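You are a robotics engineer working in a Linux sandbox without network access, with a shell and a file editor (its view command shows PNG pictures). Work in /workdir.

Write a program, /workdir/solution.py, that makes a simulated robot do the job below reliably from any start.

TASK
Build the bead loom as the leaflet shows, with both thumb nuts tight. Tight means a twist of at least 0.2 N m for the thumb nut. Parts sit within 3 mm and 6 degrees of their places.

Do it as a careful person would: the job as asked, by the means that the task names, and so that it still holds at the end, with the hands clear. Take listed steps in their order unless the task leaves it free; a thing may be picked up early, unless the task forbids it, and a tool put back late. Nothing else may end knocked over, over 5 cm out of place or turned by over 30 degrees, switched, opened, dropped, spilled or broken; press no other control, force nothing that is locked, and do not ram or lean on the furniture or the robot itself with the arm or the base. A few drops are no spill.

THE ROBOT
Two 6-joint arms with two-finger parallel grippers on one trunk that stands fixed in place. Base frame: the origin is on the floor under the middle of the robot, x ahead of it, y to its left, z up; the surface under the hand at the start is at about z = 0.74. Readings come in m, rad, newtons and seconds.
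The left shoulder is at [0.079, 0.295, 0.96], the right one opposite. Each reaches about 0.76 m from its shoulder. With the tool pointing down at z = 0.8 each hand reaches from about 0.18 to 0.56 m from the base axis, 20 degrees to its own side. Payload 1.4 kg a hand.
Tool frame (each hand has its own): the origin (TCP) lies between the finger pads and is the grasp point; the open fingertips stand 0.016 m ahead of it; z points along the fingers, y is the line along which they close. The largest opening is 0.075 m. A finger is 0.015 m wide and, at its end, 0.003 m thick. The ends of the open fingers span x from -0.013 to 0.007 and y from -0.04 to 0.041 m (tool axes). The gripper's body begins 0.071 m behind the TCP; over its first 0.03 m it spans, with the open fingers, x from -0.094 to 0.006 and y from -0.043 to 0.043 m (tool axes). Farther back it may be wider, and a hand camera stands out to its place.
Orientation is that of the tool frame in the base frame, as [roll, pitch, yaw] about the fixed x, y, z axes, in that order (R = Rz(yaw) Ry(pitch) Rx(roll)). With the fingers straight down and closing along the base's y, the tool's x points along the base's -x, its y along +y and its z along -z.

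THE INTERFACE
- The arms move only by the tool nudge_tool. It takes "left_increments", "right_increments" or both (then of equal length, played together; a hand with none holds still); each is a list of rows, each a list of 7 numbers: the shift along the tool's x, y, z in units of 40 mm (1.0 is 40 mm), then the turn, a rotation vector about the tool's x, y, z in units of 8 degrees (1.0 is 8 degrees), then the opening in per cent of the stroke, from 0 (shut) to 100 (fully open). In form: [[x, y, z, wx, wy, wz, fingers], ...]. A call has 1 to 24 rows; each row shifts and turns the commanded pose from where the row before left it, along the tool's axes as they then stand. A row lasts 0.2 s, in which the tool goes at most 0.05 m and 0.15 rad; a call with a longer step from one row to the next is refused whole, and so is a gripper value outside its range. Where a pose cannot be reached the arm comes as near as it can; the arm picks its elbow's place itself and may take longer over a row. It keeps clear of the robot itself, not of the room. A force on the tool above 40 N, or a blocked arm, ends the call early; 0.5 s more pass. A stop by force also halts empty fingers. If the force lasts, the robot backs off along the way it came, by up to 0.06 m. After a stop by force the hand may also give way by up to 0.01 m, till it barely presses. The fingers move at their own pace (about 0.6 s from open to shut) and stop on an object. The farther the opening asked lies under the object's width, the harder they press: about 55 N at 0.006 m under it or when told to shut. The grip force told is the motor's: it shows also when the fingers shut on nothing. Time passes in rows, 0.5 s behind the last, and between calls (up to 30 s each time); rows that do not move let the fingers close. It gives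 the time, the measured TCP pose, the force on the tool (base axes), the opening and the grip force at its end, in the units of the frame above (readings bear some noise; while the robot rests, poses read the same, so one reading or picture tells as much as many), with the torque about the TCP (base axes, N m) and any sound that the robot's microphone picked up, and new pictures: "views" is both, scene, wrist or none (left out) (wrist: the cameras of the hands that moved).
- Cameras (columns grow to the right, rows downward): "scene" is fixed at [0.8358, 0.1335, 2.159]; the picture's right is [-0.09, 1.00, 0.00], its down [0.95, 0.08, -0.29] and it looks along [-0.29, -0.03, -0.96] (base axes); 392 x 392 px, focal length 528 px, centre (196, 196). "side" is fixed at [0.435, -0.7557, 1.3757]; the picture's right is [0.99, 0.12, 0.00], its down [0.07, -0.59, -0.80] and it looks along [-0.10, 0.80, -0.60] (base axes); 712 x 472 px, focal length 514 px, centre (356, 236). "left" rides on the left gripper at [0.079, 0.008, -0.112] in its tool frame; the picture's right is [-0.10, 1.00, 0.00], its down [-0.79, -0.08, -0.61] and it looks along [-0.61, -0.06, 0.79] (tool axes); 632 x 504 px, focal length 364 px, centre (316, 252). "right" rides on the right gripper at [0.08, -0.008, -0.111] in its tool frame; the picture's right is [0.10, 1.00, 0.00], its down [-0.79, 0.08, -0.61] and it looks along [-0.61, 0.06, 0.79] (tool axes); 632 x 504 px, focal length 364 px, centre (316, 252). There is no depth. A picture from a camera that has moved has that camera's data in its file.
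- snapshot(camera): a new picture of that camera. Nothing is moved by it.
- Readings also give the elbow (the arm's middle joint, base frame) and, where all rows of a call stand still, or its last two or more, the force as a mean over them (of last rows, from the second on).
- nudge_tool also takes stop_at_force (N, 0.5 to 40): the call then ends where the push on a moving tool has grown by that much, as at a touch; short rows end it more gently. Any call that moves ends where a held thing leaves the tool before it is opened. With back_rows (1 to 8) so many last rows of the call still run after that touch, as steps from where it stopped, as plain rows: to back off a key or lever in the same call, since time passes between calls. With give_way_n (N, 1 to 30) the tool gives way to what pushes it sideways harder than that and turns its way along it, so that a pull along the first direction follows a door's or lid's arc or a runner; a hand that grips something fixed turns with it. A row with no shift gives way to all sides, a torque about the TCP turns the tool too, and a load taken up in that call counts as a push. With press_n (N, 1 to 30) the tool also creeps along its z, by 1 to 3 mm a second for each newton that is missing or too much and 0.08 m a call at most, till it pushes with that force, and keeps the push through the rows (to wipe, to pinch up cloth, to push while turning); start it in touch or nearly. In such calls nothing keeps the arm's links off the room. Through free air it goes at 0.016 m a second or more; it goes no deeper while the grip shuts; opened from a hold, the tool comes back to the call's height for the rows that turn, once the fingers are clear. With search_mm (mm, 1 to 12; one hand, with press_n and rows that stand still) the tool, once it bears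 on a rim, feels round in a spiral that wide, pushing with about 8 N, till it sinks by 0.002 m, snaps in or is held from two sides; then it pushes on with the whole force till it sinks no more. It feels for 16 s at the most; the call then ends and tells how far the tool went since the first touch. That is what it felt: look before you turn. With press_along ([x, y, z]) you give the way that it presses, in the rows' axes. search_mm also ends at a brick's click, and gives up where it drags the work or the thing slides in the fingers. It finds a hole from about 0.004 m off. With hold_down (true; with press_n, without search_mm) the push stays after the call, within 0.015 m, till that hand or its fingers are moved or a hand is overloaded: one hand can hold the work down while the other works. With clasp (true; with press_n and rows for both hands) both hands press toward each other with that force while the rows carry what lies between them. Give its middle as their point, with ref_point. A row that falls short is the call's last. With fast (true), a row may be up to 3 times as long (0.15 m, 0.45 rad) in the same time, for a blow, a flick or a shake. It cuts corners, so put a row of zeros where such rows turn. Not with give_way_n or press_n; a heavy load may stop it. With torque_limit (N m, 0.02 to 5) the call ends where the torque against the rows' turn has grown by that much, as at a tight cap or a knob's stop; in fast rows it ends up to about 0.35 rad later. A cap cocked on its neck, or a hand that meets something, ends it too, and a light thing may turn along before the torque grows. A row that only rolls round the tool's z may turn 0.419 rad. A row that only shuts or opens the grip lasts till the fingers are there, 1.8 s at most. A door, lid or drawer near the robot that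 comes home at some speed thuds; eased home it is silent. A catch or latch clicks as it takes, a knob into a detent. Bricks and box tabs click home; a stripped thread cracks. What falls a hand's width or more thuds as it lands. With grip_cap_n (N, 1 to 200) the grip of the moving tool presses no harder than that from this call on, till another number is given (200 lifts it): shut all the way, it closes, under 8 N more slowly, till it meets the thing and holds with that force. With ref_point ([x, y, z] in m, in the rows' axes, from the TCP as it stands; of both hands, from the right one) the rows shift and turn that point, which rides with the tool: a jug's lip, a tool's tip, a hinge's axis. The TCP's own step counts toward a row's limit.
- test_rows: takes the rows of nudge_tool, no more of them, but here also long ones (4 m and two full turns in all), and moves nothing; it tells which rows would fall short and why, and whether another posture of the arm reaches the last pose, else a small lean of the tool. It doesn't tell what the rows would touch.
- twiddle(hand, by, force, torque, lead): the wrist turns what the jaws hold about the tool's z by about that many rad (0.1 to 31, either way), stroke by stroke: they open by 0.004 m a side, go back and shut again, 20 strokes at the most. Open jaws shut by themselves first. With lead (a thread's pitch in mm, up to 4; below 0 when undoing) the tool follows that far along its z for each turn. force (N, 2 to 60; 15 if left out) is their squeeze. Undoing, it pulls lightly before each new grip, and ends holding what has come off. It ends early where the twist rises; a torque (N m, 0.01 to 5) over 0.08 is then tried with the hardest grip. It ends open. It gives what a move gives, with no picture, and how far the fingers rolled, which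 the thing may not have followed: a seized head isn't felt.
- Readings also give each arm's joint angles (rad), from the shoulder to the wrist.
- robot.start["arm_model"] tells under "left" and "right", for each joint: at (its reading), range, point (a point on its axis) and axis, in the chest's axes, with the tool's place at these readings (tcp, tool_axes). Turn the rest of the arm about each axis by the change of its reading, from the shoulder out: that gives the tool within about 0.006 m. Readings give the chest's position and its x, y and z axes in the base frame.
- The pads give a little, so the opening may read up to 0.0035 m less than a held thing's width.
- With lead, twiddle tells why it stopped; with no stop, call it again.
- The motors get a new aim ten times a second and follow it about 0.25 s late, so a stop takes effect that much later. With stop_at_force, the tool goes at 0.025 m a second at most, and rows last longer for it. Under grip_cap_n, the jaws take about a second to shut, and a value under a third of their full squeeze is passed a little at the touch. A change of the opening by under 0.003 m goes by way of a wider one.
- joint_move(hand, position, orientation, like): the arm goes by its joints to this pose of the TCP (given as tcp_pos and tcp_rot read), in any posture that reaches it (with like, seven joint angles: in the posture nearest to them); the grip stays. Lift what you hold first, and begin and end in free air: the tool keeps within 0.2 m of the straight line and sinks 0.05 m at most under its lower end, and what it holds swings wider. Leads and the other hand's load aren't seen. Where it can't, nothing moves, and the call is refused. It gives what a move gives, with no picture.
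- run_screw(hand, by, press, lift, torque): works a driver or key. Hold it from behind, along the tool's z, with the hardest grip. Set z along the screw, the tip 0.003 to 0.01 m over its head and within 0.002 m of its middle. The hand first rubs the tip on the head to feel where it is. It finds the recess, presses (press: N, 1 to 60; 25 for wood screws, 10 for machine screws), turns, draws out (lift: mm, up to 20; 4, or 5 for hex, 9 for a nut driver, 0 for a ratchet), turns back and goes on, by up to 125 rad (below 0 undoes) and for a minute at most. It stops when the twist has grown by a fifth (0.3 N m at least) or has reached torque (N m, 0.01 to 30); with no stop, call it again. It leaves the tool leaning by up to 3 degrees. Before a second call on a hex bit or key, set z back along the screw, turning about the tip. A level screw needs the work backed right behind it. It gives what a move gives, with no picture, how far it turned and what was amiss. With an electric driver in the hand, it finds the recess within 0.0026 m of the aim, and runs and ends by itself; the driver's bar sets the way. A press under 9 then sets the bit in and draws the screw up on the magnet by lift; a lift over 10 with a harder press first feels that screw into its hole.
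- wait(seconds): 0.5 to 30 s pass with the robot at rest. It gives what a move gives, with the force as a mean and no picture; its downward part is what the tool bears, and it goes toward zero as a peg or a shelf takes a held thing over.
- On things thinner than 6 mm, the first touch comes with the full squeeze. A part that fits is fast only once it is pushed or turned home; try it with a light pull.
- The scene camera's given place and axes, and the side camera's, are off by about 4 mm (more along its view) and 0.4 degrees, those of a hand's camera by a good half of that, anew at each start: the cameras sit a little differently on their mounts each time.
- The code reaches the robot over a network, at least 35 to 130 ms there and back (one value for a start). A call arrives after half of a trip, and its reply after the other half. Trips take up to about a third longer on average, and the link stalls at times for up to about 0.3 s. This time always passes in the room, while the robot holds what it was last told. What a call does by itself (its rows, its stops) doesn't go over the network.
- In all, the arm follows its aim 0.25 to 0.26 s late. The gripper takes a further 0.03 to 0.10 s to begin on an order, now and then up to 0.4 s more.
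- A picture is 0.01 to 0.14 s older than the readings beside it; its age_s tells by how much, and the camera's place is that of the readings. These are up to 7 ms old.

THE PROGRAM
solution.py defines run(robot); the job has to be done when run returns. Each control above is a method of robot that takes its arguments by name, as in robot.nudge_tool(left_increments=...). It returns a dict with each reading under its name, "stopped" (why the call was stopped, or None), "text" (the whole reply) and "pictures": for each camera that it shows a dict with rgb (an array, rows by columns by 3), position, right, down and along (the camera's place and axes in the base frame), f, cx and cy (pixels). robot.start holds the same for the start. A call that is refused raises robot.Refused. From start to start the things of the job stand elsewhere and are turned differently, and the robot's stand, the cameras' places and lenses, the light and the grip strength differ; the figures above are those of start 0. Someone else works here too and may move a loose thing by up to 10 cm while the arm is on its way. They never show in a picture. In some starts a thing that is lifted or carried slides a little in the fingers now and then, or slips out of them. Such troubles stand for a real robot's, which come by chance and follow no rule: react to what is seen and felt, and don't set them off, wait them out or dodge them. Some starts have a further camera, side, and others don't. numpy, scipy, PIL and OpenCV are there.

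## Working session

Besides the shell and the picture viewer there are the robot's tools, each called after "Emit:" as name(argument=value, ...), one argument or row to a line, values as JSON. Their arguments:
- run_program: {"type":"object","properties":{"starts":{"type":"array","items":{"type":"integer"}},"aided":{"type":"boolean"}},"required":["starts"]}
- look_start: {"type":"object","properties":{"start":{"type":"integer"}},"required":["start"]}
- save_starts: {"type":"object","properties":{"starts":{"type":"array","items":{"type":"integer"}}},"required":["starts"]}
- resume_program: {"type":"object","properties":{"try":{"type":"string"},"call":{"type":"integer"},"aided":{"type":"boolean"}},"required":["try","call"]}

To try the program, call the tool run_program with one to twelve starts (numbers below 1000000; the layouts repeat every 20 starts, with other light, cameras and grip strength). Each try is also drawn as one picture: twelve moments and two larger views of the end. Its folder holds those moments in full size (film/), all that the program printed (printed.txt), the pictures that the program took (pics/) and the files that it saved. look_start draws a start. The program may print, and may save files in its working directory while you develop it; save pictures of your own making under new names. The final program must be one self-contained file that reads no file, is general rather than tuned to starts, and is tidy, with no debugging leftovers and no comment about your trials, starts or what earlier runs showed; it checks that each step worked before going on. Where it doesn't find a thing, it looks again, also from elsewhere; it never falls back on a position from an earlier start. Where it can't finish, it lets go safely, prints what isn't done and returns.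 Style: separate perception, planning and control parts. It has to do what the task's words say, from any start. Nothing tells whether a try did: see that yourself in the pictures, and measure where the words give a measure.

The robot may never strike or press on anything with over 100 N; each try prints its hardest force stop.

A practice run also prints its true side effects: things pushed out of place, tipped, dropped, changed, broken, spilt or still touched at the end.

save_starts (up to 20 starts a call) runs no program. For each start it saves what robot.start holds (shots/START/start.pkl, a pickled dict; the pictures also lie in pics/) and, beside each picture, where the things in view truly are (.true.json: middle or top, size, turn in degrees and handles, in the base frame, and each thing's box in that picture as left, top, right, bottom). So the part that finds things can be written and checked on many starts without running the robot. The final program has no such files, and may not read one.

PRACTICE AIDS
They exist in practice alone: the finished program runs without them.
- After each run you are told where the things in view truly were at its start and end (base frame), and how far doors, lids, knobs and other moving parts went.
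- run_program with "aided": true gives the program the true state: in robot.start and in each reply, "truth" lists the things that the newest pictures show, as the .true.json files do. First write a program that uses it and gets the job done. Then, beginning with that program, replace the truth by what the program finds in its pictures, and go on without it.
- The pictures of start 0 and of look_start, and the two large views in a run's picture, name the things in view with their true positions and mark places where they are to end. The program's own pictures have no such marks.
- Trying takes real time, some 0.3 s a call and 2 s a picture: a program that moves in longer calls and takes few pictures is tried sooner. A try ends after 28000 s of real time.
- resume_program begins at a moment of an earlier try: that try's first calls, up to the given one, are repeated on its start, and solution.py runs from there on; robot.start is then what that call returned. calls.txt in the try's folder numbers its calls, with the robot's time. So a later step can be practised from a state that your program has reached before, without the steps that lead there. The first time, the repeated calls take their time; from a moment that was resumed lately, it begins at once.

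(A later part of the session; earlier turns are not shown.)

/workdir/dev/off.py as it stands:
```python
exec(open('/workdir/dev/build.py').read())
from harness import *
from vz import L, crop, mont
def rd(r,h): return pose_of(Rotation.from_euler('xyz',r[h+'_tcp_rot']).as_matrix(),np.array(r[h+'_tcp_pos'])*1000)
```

```bash
cd /workdir; cat src/p6*.py; cat dev/harness.py; cat dev/build.py
```

```text
# ==================================================================================================
# Planning: where the parts go, how they are grasped and along which way they are carried
# ==================================================================================================

Seat = namedtuple("Seat", "kind local depth")  # a pose on the base, and the height over it of the first touch
Grasp = namedtuple("Grasp", "tool width depth cost")  # the tool's pose on the part, and the height that frees it
Plan = namedtuple("Plan", "cost hand body grasp gap")
Rake = namedtuple("Rake", "cost hand body tool pull")

NUT_OPENING, NUT_LIFT, THREAD = 37.0, 19.0, 6.3
TILTS, BACK_TILTS = (0, 10, 20, 30, 38, 45, 51), (-15, -27, -35)
# Places from which the left hand surveys the table: x, y, z, heading and tilt.
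LOOKOUTS = [(340, 130, 1010, -10, 15), (250, 110, 990, -25, 6), (380, 70, 980, -55, 15),
            (420, 200, 990, -20, 28), (420, 430, 995, 12, 25), (275, 440, 1000, 20, 6), (285, 390, 990, -55, 5)]
MORE_LOOKOUTS = [(270, 500, 990, 55, 8), (440, 470, 960, 35, 25), (450, 300, 970, 0, 30), (300, 300, 970, -20, 4),
                 (440, 130, 960, -25, 30), (400, 100, 950, -45, 15), (260, 60, 950, -45, 4)]


def parking_pose(side):
    return shift(230, 500 * side, 1000) @ aim(45 * side, 6)


def lookouts(hand, places):
    return [shift(x, hand.side * y, z) @ aim(hand.side * heading, tilt) for x, y, z, heading, tilt in places]


def off_centre(tool, point):
    """A measure of how badly the camera of a tool at this pose sees a point past the fingers."""
    sight = carry(inverse(tool), point) - CAMERA_PLACE
    return np.arccos(unit(sight) @ unit(np.array([-0.3, 0, 1]))) + norm(sight) / 800


def close_views(world, point, count=3):
    """Hands and tool poses that show a point well, each from another side."""
    target, views = CAMERA_PLACE + 280 * unit(np.array([-0.35, 0, 1])), []
    angles = np.array(list(itertools.product(range(-120, 121, 20), (0, 12, 24, 36, 48))))
    tools = np.array([shift(*point) @ aim(heading, tilt) @ shift(*-target) for heading, tilt in angles])
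    costs = (angles[:, 1] / 25) ** 2 + np.maximum(26 - clearance(world, tools, gripper_points(FULL_OPENING), []), 0)
    costs = np.array([costs + strain(hand, tools) for hand in world.hands.values()])
    while len(views) < count and costs.min() < 12:
        row, column = np.unravel_index(costs.argmin(), costs.shape)
        views.append((list(world.hands.values())[row], tools[column]))
        costs[:, np.abs(angles[:, 0] - angles[column, 0]) < 50] = np.inf
    return views


def seats(base_pose):
    """The places of all parts in the order of the leaflet; far cheeks come before near ones."""
    left = np.sign(base_pose[1, 0]) or 1
    far = np.sign(base_pose[0, 1]) or 1
    ends, across = (left, -left), turn(Z, np.pi / 2)

    def at(end, x, y, z):
        return shift(end * x, y, BASE_TOP + z) @ turn(Z, np.pi * (end < 0))

    return ([Seat(CHEEK, at(end, MORTISE_X, row * MORTISE_Y, 0.4), 12.5) for end in ends for row in (far, -far)]
            + [Seat(BAR, at(end, STUD_X, 0, 12.9) @ across, 22.5) for end in ends]
            + [Seat(NUT, at(end, STUD_X, 0, 22.7 + THREAD), 7.0) for end in ends]
            + [Seat(ROLLER, at(end, MORTISE_X + 21.1, 0, 34.2) @ across, 25.0) for end in ends]
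            + [Seat(REED, at(end, MORTISE_X - 15, 0, 61.3) @ across, 17.0) for end in ends]
            + [Seat(kind, at(end, PEG_X, 0, 0.5), 31.5) for kind, end in zip((TEAL, RED), ends)])


def is_seated(world, body, seat):
    """Tells whether a part is within 3 mm and 6 degrees of its seat; a nut may be anywhere on the thread."""
    kind, local = body.kind, inverse(world.base.pose @ seat.local) @ body.pose
    offset, axis = carry(local, kind.middle) - kind.middle, X if kind.axis is None else kind.axis
    offset[2] -= np.clip(offset[2], -THREAD, 0) * (kind is NUT)
    cosine = axis @ local[:3, :3] @ axis
    cosine = min(cosine if kind in (CHEEK, NUT) else abs(cosine), local[2, 2] if kind.axis is None else 1)
    return norm(offset) < 3 and cosine > np.cos(6 * DEG)


def grasp_at(point, heading, tilt, width, top, cost=0.0):
    """The fingertips reach down to this point of a part whose top is at that height."""
    tips = 8 * np.cos(tilt * DEG) + 6.5 * abs(np.sin(tilt * DEG))
    tool = shift(*point) @ turn(Z, heading * DEG) @ shift(z=tips) @ aim(0, tilt) @ shift(-0.5, 0, -8)
    return Grasp(tool, width, top - point[2], cost + ((tilt - 15) / 25) ** 2)


def fallen_grasps(stance, point, level, headings, width, top, tilts=TILTS + BACK_TILTS):
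    """Grasps on a part that lies in this stance, with the fingertips at that level by one of its points."""
    grasps = [grasp_at((*carry(stance, point)[:2], level), heading, tilt, width, top)
              for heading in headings for tilt in tilts]
    return [grasp._replace(tool=inverse(stance) @ grasp.tool, cost=2 + grasp.cost / 4) for grasp in grasps]


def rod_grasps(radius):
    return [grasp_at((x, 0, z), 0, tilt, 2 * radius, radius, abs(x) / 20 + (z > -5))
            for x in (-22, -10, 0, 10) for z in (-8, -4) for tilt in TILTS]


GRASPS = {
    BASE: [grasp_at((PEG_X, 0, 30), heading, tilt, 7, PEG_TOP) for heading in range(0, 360, 30) for tilt in TILTS[:6]],
    CHEEK: [grasp_at((-15, 0, 52), heading, tilt, 30, 72) for heading in (90, -90) for tilt in TILTS]
    + [grasp_at((-12, 0, 42), heading, tilt, 12, 72, 1.5) for heading in (0, 180) for tilt in TILTS]
    + [grasp for stance in STANCES[CHEEK] for grasp in fallen_grasps(stance, (-15, 0, 62), 2, (90, -90), 30, 12)],
    BAR: [grasp_at((x, 0, 2), 0, tilt, 22, BAR_HEIGHT, abs(x) / 30) for x in (-22, -14, -7, 0, 7) for tilt in TILTS],
    ROLLER: rod_grasps(11),
    REED: rod_grasps(6),
    NUT: [grasp_at((0, 0, 2.5), 0, tilt, 26, NUT_HEIGHT) for tilt in TILTS]
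    + fallen_grasps(STANCES[NUT][1], (0, 0, 8), 6, (0, 180), 26, 26)
    + fallen_grasps(STANCES[NUT][2], (0, 0, 8), 2, (0,), 26, NUT_HEIGHT, (38, 45)),
    TEAL: [grasp_at((0, 0, 17), 0, tilt, 34, 36) for tilt in TILTS + (57,)]
    + fallen_grasps(STANCES[TEAL][1], (0, 0, 20), 9, (0, 180), 34, 34),
}
GRASPS[RED] = GRASPS[TEAL]


def symmetries(kind):
    """The turns that leave a part looking the same, and what each costs in a grasp."""
    count = 1 if kind is CHEEK else 24 if kind.axis is Z else 2
    rolls = (0, 15, -15, 30, -30, 45, -45) if kind.axis is X else (0,)
    pairs = list(itertools.product(range(count), rolls))
    turns = np.array([turn(Z, 2 * np.pi * k / count) @ turn(X, roll * DEG) for k, roll in pairs])
    return turns, np.array([(roll / 20) ** 2 for _, roll in pairs])


def upward(tool):
    """The steepest direction in which open fingers leave a part without brushing it."""
    return unit(Z - tool[:3, 1] * tool[2, 1])


def gripper_points(opening):
    """Points on the fingers, the palm and the camera, in the tool's frame."""
    points = []
    for z in (16, 12, 8, 3, -2, -8, -15, -22, -30, -38, -46, -54, -62):
        low, thick = (np.interp(-z, -FINGER[:, 0], column) for column in FINGER.T[1:])
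        for x in np.linspace(low, FINGER_BACK, 3 + int(-low / 9)):
            points += [(x, side * (opening / 2 + y), z) for side in (1, -1) for y in (0, thick)]
    points += itertools.product(*(np.linspace(*span, count) for span, count in zip(PALM, (7, 7, 2))))
    points += [(x, y, z) for x, z in CAMERA_OUTLINE for y in np.linspace(-28, 28, 6)]
    return np.array(points, float)


def clearance(world, tools, points, without):
    """For each tool pose, how far points that ride with it stay from the table and the things."""
    points = points @ tools[:, :3, :3].transpose(0, 2, 1) + tools[:, None, :3, 3]
    gaps = np.minimum(points[..., 2] - TABLE + 7, 30) * (points[..., 2] > TABLE + 0.3)
    things = [(body.kind, body.pose) for body in world.bodies if body.known and body not in without]
    for kind, pose in things + [(TRUNK, SAME)]:
        local, solids = carry(inverse(pose), points), kind.shape.planes
        near = (np.abs(local - kind.middle) < kind.half + 30).all(-1)
        planes, starts = np.vstack(solids), np.cumsum([0] + [len(solid) for solid in solids[:-1]])
        distances = np.maximum.reduceat(local[near] @ planes[:, :3].T + planes[:, 3], starts, axis=1)
        gaps[near] = np.minimum(gaps[near], distances.min(1, initial=30))
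    return gaps.min(1)


def crowding(gaps):
    return np.where(gaps > 1, (np.maximum(9 - gaps, 0) / 3) ** 2, np.inf)


def strain(hand, tools):
    """How awkward each tool pose is for the arm; infinite where it is out of reach."""
    q = hand.parent.true_angles(tools) - hand.parent.terms[:6]
    margin = np.minimum(q - JOINT_LOW, JOINT_HIGH - q).min(-1)
    bend = q[..., 2] - np.arctan2(FOREARM[1], FOREARM[0])
    cost = (np.maximum(0.9 - bend, 0) / 0.3) ** 2 + (np.maximum(0.4 - margin, 0) / 0.15) ** 2
    cost += 0.1 * q[..., 5] ** 2 + 2 * (q[..., 4] - np.pi / 2) ** 2
    return np.where((margin > 0.08) & (bend > 0.22), cost, np.inf)


def pose_costs(hand, tools, rise):
    return (strain(hand, tools) + strain(hand, shift(z=rise) @ tools)) / 2


def grasp_costs(world, kind, poses, tool, opening, rise, without):
    """For each hand, and each of these poses of a part, the cost of having the tool at that pose on it."""
    tools, target = poses @ tool, carry(inverse(tool), kind.middle)
    reach = np.array([pose_costs(hand, tools, rise) for hand in world.hands.values()])
    usable = np.isfinite(reach).any(0)
    if usable.any():
        hidden = clearance(world, tools[usable], np.linspace(CAMERA_PLACE, target, 24)[:-3], without) < 0
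        reach[:, usable] += crowding(clearance(world, tools[usable], gripper_points(opening), without)) + 1.5 * hidden
    return reach


def pick_plans(world, body):
    """For each hand and grasp, the best way to take a part where it is."""
    turns, extra = symmetries(body.kind)
    plans, without = {}, [body] * (body.kind is not BASE)
    for index, grasp in enumerate(GRASPS[body.kind]):
        for gap, penalty in ((8, 0.0), (5, 1.5)):
            opening, rise = grasp.width + 2 * gap, grasp.depth + 22
            costs = grasp_costs(world, body.kind, body.pose @ turns, grasp.tool, opening, rise, without)
            for hand, row in zip(world.hands.values(), costs + extra + penalty + grasp.cost):
                if row.min() < plans.get((hand, index), (np.inf,))[0]:
                    plans[hand, index] = Plan(row.min(), hand, body, grasp._replace(tool=turns[row.argmin()] @ grasp.tool), gap)
    return plans


def place_costs(world, seat, without):
    """For each hand and grasp, the cost of putting a part into a seat."""
    turns, extra = symmetries(seat.kind)
    poses, result = world.base.pose @ seat.local @ turns, {}
    for index, grasp in enumerate(GRASPS[seat.kind]):
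        costs = grasp_costs(world, seat.kind, poses, grasp.tool, grasp.width + 6, seat.depth + 20, without)
        result.update({(hand, index): row.min() for hand, row in zip(world.hands.values(), costs + 2 * extra)})
    return result


def choose_pick(world, bodies, open_seats, setbacks):
    """Shares like parts out among their seats. Returns the part for the first seat, and its plan or None.

    setbacks counts the failures of each hand with each grasp.
    """
    picks = [pick_plans(world, body) for body in bodies]
    table = [[min((plan._replace(cost=plan.cost + places[key] + setbacks[plan.body, key[0], plan.grasp.tool.tobytes()])
                   for key, plan in plans.items()), key=lambda plan: plan.cost, default=None) for plans in picks]
             for places in (place_costs(world, seat, bodies) for seat in open_seats)]
    costs = np.array([[min(plan.cost, 60) if plan else 60 for plan in row] for row in table])
    chosen = linear_sum_assignment(costs * np.linspace(1.05, 1, len(costs))[:, None])[1][0]
    return bodies[chosen], table[0][chosen] if costs[0, chosen] < 60 else None


def choose_place(world, body, seat):
    """The best of the like poses on the base for a part in a hand, or None."""
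    hand, (turns, extra) = body.parent, symmetries(body.kind)
    tools = world.base.pose @ seat.local @ turns @ inverse(body.local)
    costs = pose_costs(hand, tools, seat.depth + 20) + 4 * tools[:, 2, 1] ** 2 / 0.1
    costs += crowding(np.maximum(clearance(world, tools, gripper_points(hand.width + 6), [body]), 1.1))
    sight = np.linspace(CAMERA_PLACE, carry(body.local, body.kind.middle), 24)[:-3]
    costs += 1.5 * (clearance(world, tools, sight, [body]) < 0)
    return seat.local @ turns[costs.argmin()] if np.isfinite(costs.min()) else None


def free_spots(world, body, count=4):
    """Places on the table, well apart and in easy reach, with room to put a part down."""
    spots = np.mgrid[300:521:20, -420:421:20, TABLE:TABLE + 1].reshape(3, -1).T
    ring = np.array([(*point, 6) for radius in (10, 30, 50, 70, 90) for point in circle(radius, radius // 3)])
    poses = np.array([shift(*spot) for spot in spots])
    room = sum(clearance(world, poses, ring[norm(ring[:, :2]) < radius], [body]) > 8 for radius in (35, 55, 75, 95))
    merits, chosen = 100 * room - np.abs(spots[:, 0] - 400) - np.abs(np.abs(spots[:, 1]) - 150) / 4, []
    while len(chosen) < count and merits.max() > body.kind.radius * 2:
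        chosen.append(spots[merits.argmax()])
        merits[norm(spots - chosen[-1]) < 130] = 0
    return chosen


def choose_stage(world, body, plans, places):
    """One of these ways to hold a part, and a pose to put it down in, from which it can be taken to its seat.

    places are the costs of each hand and grasp at the seat. Returns the whole cost, the plan and the pose.
    """
    kind, (turns, extra), hands = body.kind, symmetries(body.kind), list(world.hands.values())
    poses = np.array([shift(*spot) @ turn(Z, heading * DEG) @ stance @ turns for spot in free_spots(world, body)
                      for stance in STANCES[kind]
                      for heading in range(0, 360, 360 if kind.axis is Z and stance[2, 2] ** 2 > 0.5 else 30)])
    if not len(poses):
        return np.inf, None, None

    def costs(grasp):
        found = grasp_costs(world, kind, poses.reshape(-1, 4, 4), grasp.tool, grasp.width + 12, 30, [body])
        return dict(zip(hands, found.reshape(2, *poses.shape[:2]) + extra))

    onward, best = np.full(len(poses), 40.0), (np.inf, None, None)
    for index, grasp in enumerate(GRASPS[kind]):
        if min(places[hand, index] for hand in hands) < np.inf:
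            for hand, table in costs(grasp).items():
                onward = np.minimum(onward, table.min(1) + grasp.cost + places[hand, index])
    for plan in sorted(plans, key=lambda plan: plan.cost)[:20]:
        table = plan.cost + costs(plan.grasp)[plan.hand] + onward[:, None]
        if table.min() < best[0]:
            best = table.min(), plan, poses.reshape(-1, 4, 4)[table.argmin()]
    return best


def remoteness(base_pose):
    """How far the farthest cheek's place is from the shoulder nearer to it."""
    towers = carry(base_pose, [(110 * end, MORTISE_Y * row, 0) for end in (1, -1) for row in (1, -1)])
    return np.min([norm((towers - shoulder(side))[:, :2]) for side in (1, -1)], axis=0).max()


def choose_drag(world):
    """A place in better reach to which the base can slide in a straight line, or None."""
    base, without = world.base, [world.base] + world.held(world.base)
    outline = base.kind.shape.edges[:, 0]
    outline, best = outline[outline[:, 2] == 0][::3] + 6 * Z, (remoteness(base.pose) - 10, None)
    for move in np.mgrid[-220:1:20, -160:161:20, 0:1].reshape(3, -1).T:
        poses = np.array([shift(*move * share) @ base.pose for share in np.linspace(0.15, 1, 8)])
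        cost = max(remoteness(poses[-1]), 535) + 0.12 * norm(move)
        if cost < best[0] and carry(poses[-1], outline)[:, 0].min() > 220:
            if clearance(world, poses, outline, without).min() > 9:
                best = cost, poses[-1, :3, 3]
    return best[1]


def choose_rake(world, body):
    """The best way for shut fingers to reach over a low part's far edge and draw it nearer, or None."""
    corners, points, rakes = carry(body.pose, body.kind.hull), gripper_points(0), []
    sides, top = ConvexHull(corners[:, :2]).equations, corners[:, 2].max()
    leans = list(itertools.product(range(20, 56, 5), (0, 45, -45, 70, -70, 90, -90)))
    ends = (0,) if body.kind.axis is Z else (-30, 30)
    for hand, end, veer in itertools.product(world.hands.values(), ends, (0, 15, -15, 30, -30)):
        spot = carry(body.pose, body.kind.middle + end * X)
        x, y, _ = spot - shoulder(hand.side)
        heading = turn(Z, np.arctan2(y, x) + veer * DEG)
        way = heading[:3, 0]
        edge = np.min(-(sides @ [*spot[:2], 1]) / np.maximum(sides[:, :2] @ way[:2], 1e-6))
        tip, tools = np.r_[spot[:2], top - 4] + (edge + 4) * way, []
        for lean, roll in leans:
            tool = heading @ turn(Y, -lean * DEG) @ turn(Z, roll * DEG) @ DOWN
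            tools.append(shift(*tip - min(carry(tool, points[points[:, 2] > 15]), key=lambda point: point[2])) @ tool)
        tools = np.array(tools)
        costs = pose_costs(hand, tools, 22) + (veer / 30) ** 2 + (np.array(leans)[:, 0] / 30) ** 2
        costs += crowding(clearance(world, tools, points, [body]))
        for length in (25, 45, 65):
            moved = shift(*-length * way)
            if clearance(world, moved[None], corners + 3 * Z, [body])[0] < 4:
                break
            costs += crowding(clearance(world, moved @ tools, points, [body])) / 2
            rakes.append(Rake(costs.min() - length / 10, hand, body, tools[costs.argmin()], -length * way))
    return min((rake for rake in rakes if rake.cost < np.inf), key=lambda rake: rake.cost, default=None)


def nut_tool(axis, heading, tilt):
    """The tool's pose on a nut that is anywhere on the thread over this seat."""
    return axis @ grasp_at((0, 0, 4.5), heading, tilt, 26, NUT_HEIGHT).tool


def choose_strokes(world, nut, axis):
    """The hand, the tilt and the run of headings for the best clockwise stroke on a nut, or None.

    The fingers are shut during a stroke, open at its ends, and lifted on their way back.
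    """
    headings, strokes = np.arange(540, -1, -5), []
    for tilt in (0, 10, 15, 20, 25, 30, 35):
        tools = np.array([nut_tool(axis, heading, tilt) for heading in headings])
        shut, wide, lifted = (clearance(world, shift(z=lift) @ tools, gripper_points(opening), [nut])
                              for opening, lift in ((26, 0), (NUT_OPENING, 0), (NUT_OPENING, NUT_LIFT)))
        for hand in world.hands.values():
            costs = pose_costs(hand, tools, NUT_LIFT + 5)
            usable = (shut > 3.5) & (lifted > 6) & (costs < 4)
            for first, last in itertools.combinations(np.flatnonzero(usable & (wide > 4.5)), 2):
                run = slice(first, last + 1)
                if 8 < last - first < 37 and usable[run].all():
                    room = min(shut[run].min(), wide[first], wide[last], 7)
                    strokes.append((min(last - first, 32) - 4 * costs[run].mean() + 3 * room, hand, tilt, headings[run]))
    return max(strokes, key=lambda stroke: stroke[0])[1:] if strokes else None


def eased(count):
    """Fractions of a way, one a row, that start and end slowly."""
    fractions = np.arange(1, count + 1) / count
    return fractions - 0.11 * np.sin(2 * np.pi * fractions)


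def within_reach(hand, tool):
    """The pose, drawn toward the shoulder as far as the arm needs."""
    inward = unit((shoulder(hand.side) - tool[:3, 3]) * [1, 1, 0])
    tools = np.array([shift(*inward * step) @ tool for step in np.arange(0, 200, 2)])
    return tools[np.isfinite(strain(hand, tools)).argmax()]


def between(first, last, count):
    """Poses along the straight way from one pose to another, the first left out."""
    twist = to_twist(inverse(first) @ last)
    return [first @ from_twist(twist * k / count) for k in range(1, count + 1)]


def route(world, hand, goal):
    """Joint readings, one set a row, that lead up, across at the lowest safe height and down to the goal."""
    held = world.held(hand)
    points = np.vstack([gripper_points(hand.width)] + [carry(body.local, body.kind.hull) for body in held])
    best = None
    for height in np.arange(55, 260, 25):
        tops = [shift(z=max(0, TABLE + height - carry(pose, points)[:, 2].min())) @ pose for pose in (hand.pose, goal)]
        up, down = ([hand.readings_at(within_reach(hand, pose))
                     for pose in [end] + between(end, top, int(np.ceil((top - end)[2, 3] / 25)))]
                    for end, top in zip((hand.pose, goal), tops))
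        across = up[-1] + (down[-1] - up[-1]) * eased(1 + int(np.abs(down[-1] - up[-1]).max() / 0.075))[:, None]
        tools = np.array([hand.pose_at(q) for q in [up[-1], *across]])
        gap = clearance(world, tools, points, held).min()
        if best is None or gap > best[0] + 3:
            best = gap, np.array([*up[1:], *across, *down[-2::-1]])
        if gap >= 25:
            break
    return best[1]


import os; os.environ['OMP_NUM_THREADS']='1'; os.environ['OPENBLAS_NUM_THREADS']='1'
import sys; sys.path.insert(0,'/workdir/dev'); sys.path.insert(0,'/workdir')
import loom, json, time, pickle, traceback, re, copy
from loom import *
import models
cv2.setNumThreads(1)
np.set_printoptions(precision=1,suppress=True,linewidth=200)
KINDS={k.name:k for k in vars(loom).values() if isinstance(k,Kind)}
def mm(M): M=M.copy(); M[:3,3]*=1000; return M
def truth(s):
    th=json.load(open(f'/workdir/shots/{s%20}/pics/000_scene.true.json'))['things']
    out=[(n,mm(M)) for n,M in models.truth_poses(th)]
    sp=[t['name'].replace(' thread','') for t in th if 'spool' in t['name']]
    return [(sp.pop(0) if n=='spool' else n,M) for n,M in out]
def overlay(w,view,s=1,jaws=False):
    im=cv2.resize(np.clip(view.image[:,:,::-1],0,255).astype(np.uint8),None,fx=s,fy=s,interpolation=cv2.INTER_CUBIC)
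    back=inverse(view.camera.pose)
    items=[(b.kind.shape,b.pose,w.solids(view,b.pose,b.kind,[b])) for b in w.bodies if b.known]
    if jaws: items.append((Hand.JAWS,view.camera.parent.pose,[]))
    for sh,P,so in items:
        for p in view.samples(sh,back@P,so).pixels: cv2.circle(im,tuple(int(v) for v in ((p+.5)*s-.5)*16),16 if s>1.5 else 10,(0,255,0),-1,cv2.LINE_AA,4)
    return im
class Watchdog(BaseException): pass
class Spy:
    "wraps the robot: logs every call"
    def __init__(s,robot,limit): s.r=robot; s.start=robot.start; s.Refused=robot.Refused; s.n=0; s.log=[]; s.out=open('log.txt','w',buffering=1); s.clock=0; s.limit=limit; s.troubles=0
    def say(s,*a):
        f=lambda x:'%.2f'%x if isinstance(x,float) else '' if x is None else [(t['name'][-4:],t['centre'],t['yaw']) for t in x if 'base' in t['name'] or 'nut' in t['name'] and t['centre'][2]>.77] if isinstance(x,list) and x and isinstance(x[0],dict) else x
        print('[%d %.0fs]'%(s.n,s.clock),*map(f,a),file=s.out)
    def __getattr__(s,name):
        if name.startswith('__'): raise AttributeError(name)
        def call(**k):
            if s.clock>s.limit or os.path.exists('/workdir/STOP'): raise Watchdog()
            try: r=getattr(s.r,name)(**k)
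            except s.Refused as e: s.say('!! refused',name,e); raise
            s.n+=1; s.clock=r.get('clock',s.clock)
            s.log.append((s.n,name,k,{a:b for a,b in r.items() if a!='pictures'}))
            t=r['text']; odd=[l for l in t.split('\n') if not re.match(r'^(clock|left_|right_|chest|truth|left joints|right joints)',l) and l.strip()]
            if r.get('stopped') or re.search('short|reach|meet|sound|heard|click|thud',t): s.say('!!',name,'|',' '.join(odd)[:300])
            return r
        return call
def init_truth(w,s):
    tr=truth(s)
    for b in w.bodies:
        if not b.parent and b.kind is not LEAFLET:
            i=[n for n,M in tr].index(b.kind.name); b.put_on_table(tr.pop(i)[1])
def instrument(spy):
    os.makedirs('ov',exist_ok=True); spy.views=[]; spy.moves=[]
    Worker.note=lambda self,*a: spy.say(*a)
    observe=World.observe
    def observe2(self,view,first=()):
        hand=view.camera.parent; before=hand.pose; m=observe(self,view,first)
        cv2.imwrite('ov/%03d.jpg'%spy.n,overlay(self,view,1.5),[1,80])
        spy.say('   see',hand.name[0],' '.join('%s %.2f/%d'%(b.kind.name[:5],m[b].score,m[b].count) if m.get(b) else b.kind.name[:5]+' -' for b in first),'| bad:',' '.join('%s %.2f/%d'%(b.kind.name[:5],x.score,x.count) for b,x in m.items() if x and x.score<.55 and b not in first),'| hand',to_twist(inverse(before)@hand.pose)[:3])
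        spy.views.append((spy.n,hand.name,hand.parent.readings,hand.parent.drive,hand.pose,hand.camera.pose,[(b.kind.name,b.pose) for b in self.bodies if b.known],hand.width))
        return m
    World.observe=observe2
    put,lose=Body.put_on_table,Body.lose
    def put2(self,pose): put(self,pose); spy.say('found',self.kind.name,pose[:3,3],np.degrees(np.arctan2(pose[1,0],pose[0,0])))
    def lose2(self): lose(self); spy.say('LOST',self.kind.name,self.pose[:3,3])
    Body.put_on_table,Body.lose=put2,lose2
    play=Arm.play
    def play2(self,commands,*a,**k):
        q0,c0=self.readings,self.command; play(self,commands,*a,**k)
        spy.moves.append((spy.n,self.name,sys._getframe(2).f_code.co_name,q0,c0,np.array(commands),self.readings,self.hand.width))
    Arm.play=play2
    step=Job.step
    def step2(self,i):
        checkpoint(self,spy); step(self,i)
    Job.step=step2
def checkpoint(job,spy):
    w=job.worker; r=w.robot; w.robot=None; rep={}
    for a in w.arms.values(): a.robot=None; rep[a]=a.reply; a.reply={**a.reply,'pictures':{}}
    class P(pickle.Pickler):
        def persistent_id(s,o): return o.name if isinstance(o,Kind) else None
    P(open('ck_%03d.pkl'%spy.n,'wb')).dump(job)
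    w.robot=r
    for a in w.arms.values(): a.robot=r; a.reply=rep[a]
def restore(path,spy):
    class U(pickle.Unpickler):
        def persistent_load(s,n): return KINDS[n]
    job=U(open(path,'rb')).load(); job.worker.robot=spy
    for a in job.worker.arms.values(): a.robot=spy
    return job
def start_number(): return int(re.search(r'start(\d+)',os.getcwd()).group(1))
def wrap(body,limit=1700):
    def run(robot):
        spy=Spy(robot,limit); instrument(spy); t=time.process_time()
        try: body(spy)
        except (Exception,Watchdog): spy.say(traceback.format_exc()); print(traceback.format_exc()[-300:])
        spy.say('cpu',time.process_time()-t)
        pickle.dump(dict(calls=spy.log,views=spy.views,moves=spy.moves),open('log.pkl','wb'))
    return run
import glob
src=''.join(open(f).read() for f in sorted(glob.glob('/workdir/src/p*.py'))).rstrip()+'\n'
open('/workdir/dev/loom.py','w').write(src)
```

```bash
cd /workdir; cat dev/ed.py; cat dev/sm.py; cat dev/t10.py; cat dev/t14.py | head -40; ls runs | tail -8
```

```text
def sub(f,a,b):
    f='/workdir/src/'+f; import glob; f=glob.glob(f+'*')[0]
    s=open(f).read(); assert s.count(a)==1,(f,a,s.count(a)); open(f,'w').write(s.replace(a,b))
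def cut(f,a,b,new):
    "replace from the start of a up to (not including) b"
    f='/workdir/src/'+f; import glob; f=glob.glob(f+'*')[0]
    s=open(f).read(); assert s.count(a)==1,(f,a,s.count(a)); i=s.index(a); j=s.index(b,i+1) if b else len(s); open(f,'w').write(s[:i]+new+s[j:])
import sys,re,glob
# one line per step: calls, seconds, aims, wiggles, troubles
for run in sorted(sum((glob.glob(f'/workdir/runs/{a}*') for a in sys.argv[1:]),[])):
    out=[];aims=wig=0;t0=0;tr=[];plan='';tw=''
    for l in open(run+'/log.txt'):
        m=re.match(r'\[(\d+) (\d+)s\] +(\S+) ?(.*)',l)
        if not m: continue
        n,t,k,rest=int(m[1]),int(m[2]),m[3],m[4]
        if k=='aim': aims+=1
        elif k=='wiggle': wig+=1
        elif k=='plan': plan=rest.split()[0][:3]+rest.split()[-4][0].upper()
        elif k=='step': tw=' T'+rest.split()[1].split('.')[0]+'/'+rest.split()[2][:3]
        elif k in('TROUBLE','LOST'): tr.append(f'<{n}:{"LOST " if k=="LOST" else ""}{rest.replace("the ","").replace("stopped in row","row")[:42].strip()}>')
        elif k=='done': out.append(f'{plan}@{n} {t-t0}s a{aims}'+(f' w{wig}' if wig else '')+tw+''.join(tr)); aims=wig=0;t0=t;tr=[];tw=''
    print(run.split('/')[-1],' | '.join(out),'||',plan,''.join(tr[:4]),f'end {n} {t}s')
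from off import *
LEAF={0:(688,84,15),1:(696,50,9),2:(795,-2,-3),3:(738,68,-8),9:(681,21,-9),10:(664,23,-3),13:(684,212,-1),15:(618,67,-3),18:(662,61,1),19:(729,68,-6)}
def setup(s):
    w=World(); init_truth(w,s)
    if s in LEAF: w.bodies[1].put_on_table(shift(*LEAF[s][:2],TABLE)@turn(Z,LEAF[s][2]*DEG))
    return w
if __name__=='__main__':
  for s in map(int,sys.argv[1:]):
    w=setup(s); out=[]; t=time.time()
    if remoteness(w.base.pose)>590:
        g=choose_drag(w); p=min(pick_plans(w,w.base).values(),key=lambda p:p.cost); out.append('drag%s %s%.1f'%(g if g is None else (g-w.base.pose[:3,3])[:2],p.hand.name[0],p.cost))
        if g is not None: w.base.local[:3,3]=g; out.append('%.0f'%remoteness(w.base.pose))
    S=seats(w.base.pose)
    for i,seat in enumerate(S):
        free=[b for b in w.bodies if b.kind is seat.kind and b.parent is not w.base]
        b,p=choose_pick(w,free,[x for x in S[i:] if x.kind is seat.kind],Counter())
        out.append('%s%s%.1f'%(seat.kind.name[:2],p.hand.name[0].upper(),p.cost) if p else seat.kind.name[:2]+'---')
        if (not p or p.cost>6) and seat.kind in(BAR,NUT):
            r=choose_rake(w,b); out.append('rake(%s)'%(r and '%s %.1f %s tilt %.0f'%(r.hand.name[0],r.cost,r.pull[:2],np.degrees(np.arccos(-r.tool[2,2])))))
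        w.seat(b,w.base,seat.local)
        if seat.kind is NUT:
            st=choose_strokes(w,b,w.base.pose@shift(z=-THREAD)@seat.local); out.append('[%s%d:%d]'%(st[0].name[0],st[1],st[2][0]-st[2][-1]) if st else '[---]')
    print(s,' '.join(out),'%.0fs'%(time.time()-t))
from off import *
import glob,collections
def pic(run,n,h,off=0):
    f=glob.glob(f'/workdir/runs/{run}/pics/*_{h}.png'); return sorted(f)
def views(run):
    lg=L(run); fs={h:pic(run,0,h) for h in SIDES}; idx={h:1 if fs[h] and fs[h][0].split('/')[-1].startswith('000') else 0 for h in SIDES}; byn={}
    for n,name,k,r in lg['calls']:
        h=k.get('camera') if name=='snapshot' else [x for x in SIDES if x+'_increments' in k][0] if k.get('views')=='wrist' else None
        if h in SIDES and idx[h]<len(fs[h]): byn[n]=fs[h][idx[h]]; idx[h]+=1
    for v in lg['views']:
        if v[0] in byn:
            f=byn[v[0]]; p=json.load(open(f[:-4]+'.json')); p['rgb']=cv2.imread(f)[:,:,::-1]; yield v,p
if __name__=='__main__':
  res=collections.defaultdict(list)
  for run in ['015_start4','015_start7','015_start12','015_start14','015_start16']:
    for (n,h,q,d,H,C,bs),p in views(run):
        if n>320 or run.endswith('4') and 226<n<400: continue
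        w=World(); hand=w.hands[h]; hand.width=40
        for k,M in bs: w.add(KINDS[k]).put_on_table(M)
        cam=Frame(w.filter,None,C,np.zeros((6,6))); v=None
        for b in w.bodies:
            P=inverse(C)@b.pose; dist=norm(P[:3,3])
            if b.kind.name in('nut','bar','teal spool','red spool') and abs(b.pose[2,3]-740)<1 and dist<230:
                v=v or View(p,cam); sol=w.solids(v,b.pose,b.kind,[b])+[pl@inverse(inverse(C)@H@shift(y=s*20)) for s in(1,-1) for pl in Hand.FINGERS[s].planes]
                m=v.match(b.kind.shape,P,sol,spread(4,4,4,.1,.1,1))
                if m and m.count>60: res[b.kind.name[-5:]].append((unit(P[:3,3])@P[:3,:3]@m.twist[:3],m.score))
  for k,x in res.items(): x=np.array(x); print(k,len(x),'ray %.1f +- %.1f score %.2f'%(x[:,0].mean(),x[:,0].std(),x[:,1].mean()))
017_start36
018_start20
018_start27
018_start34
018_start36
019_start21
019_start26
019_start29
```

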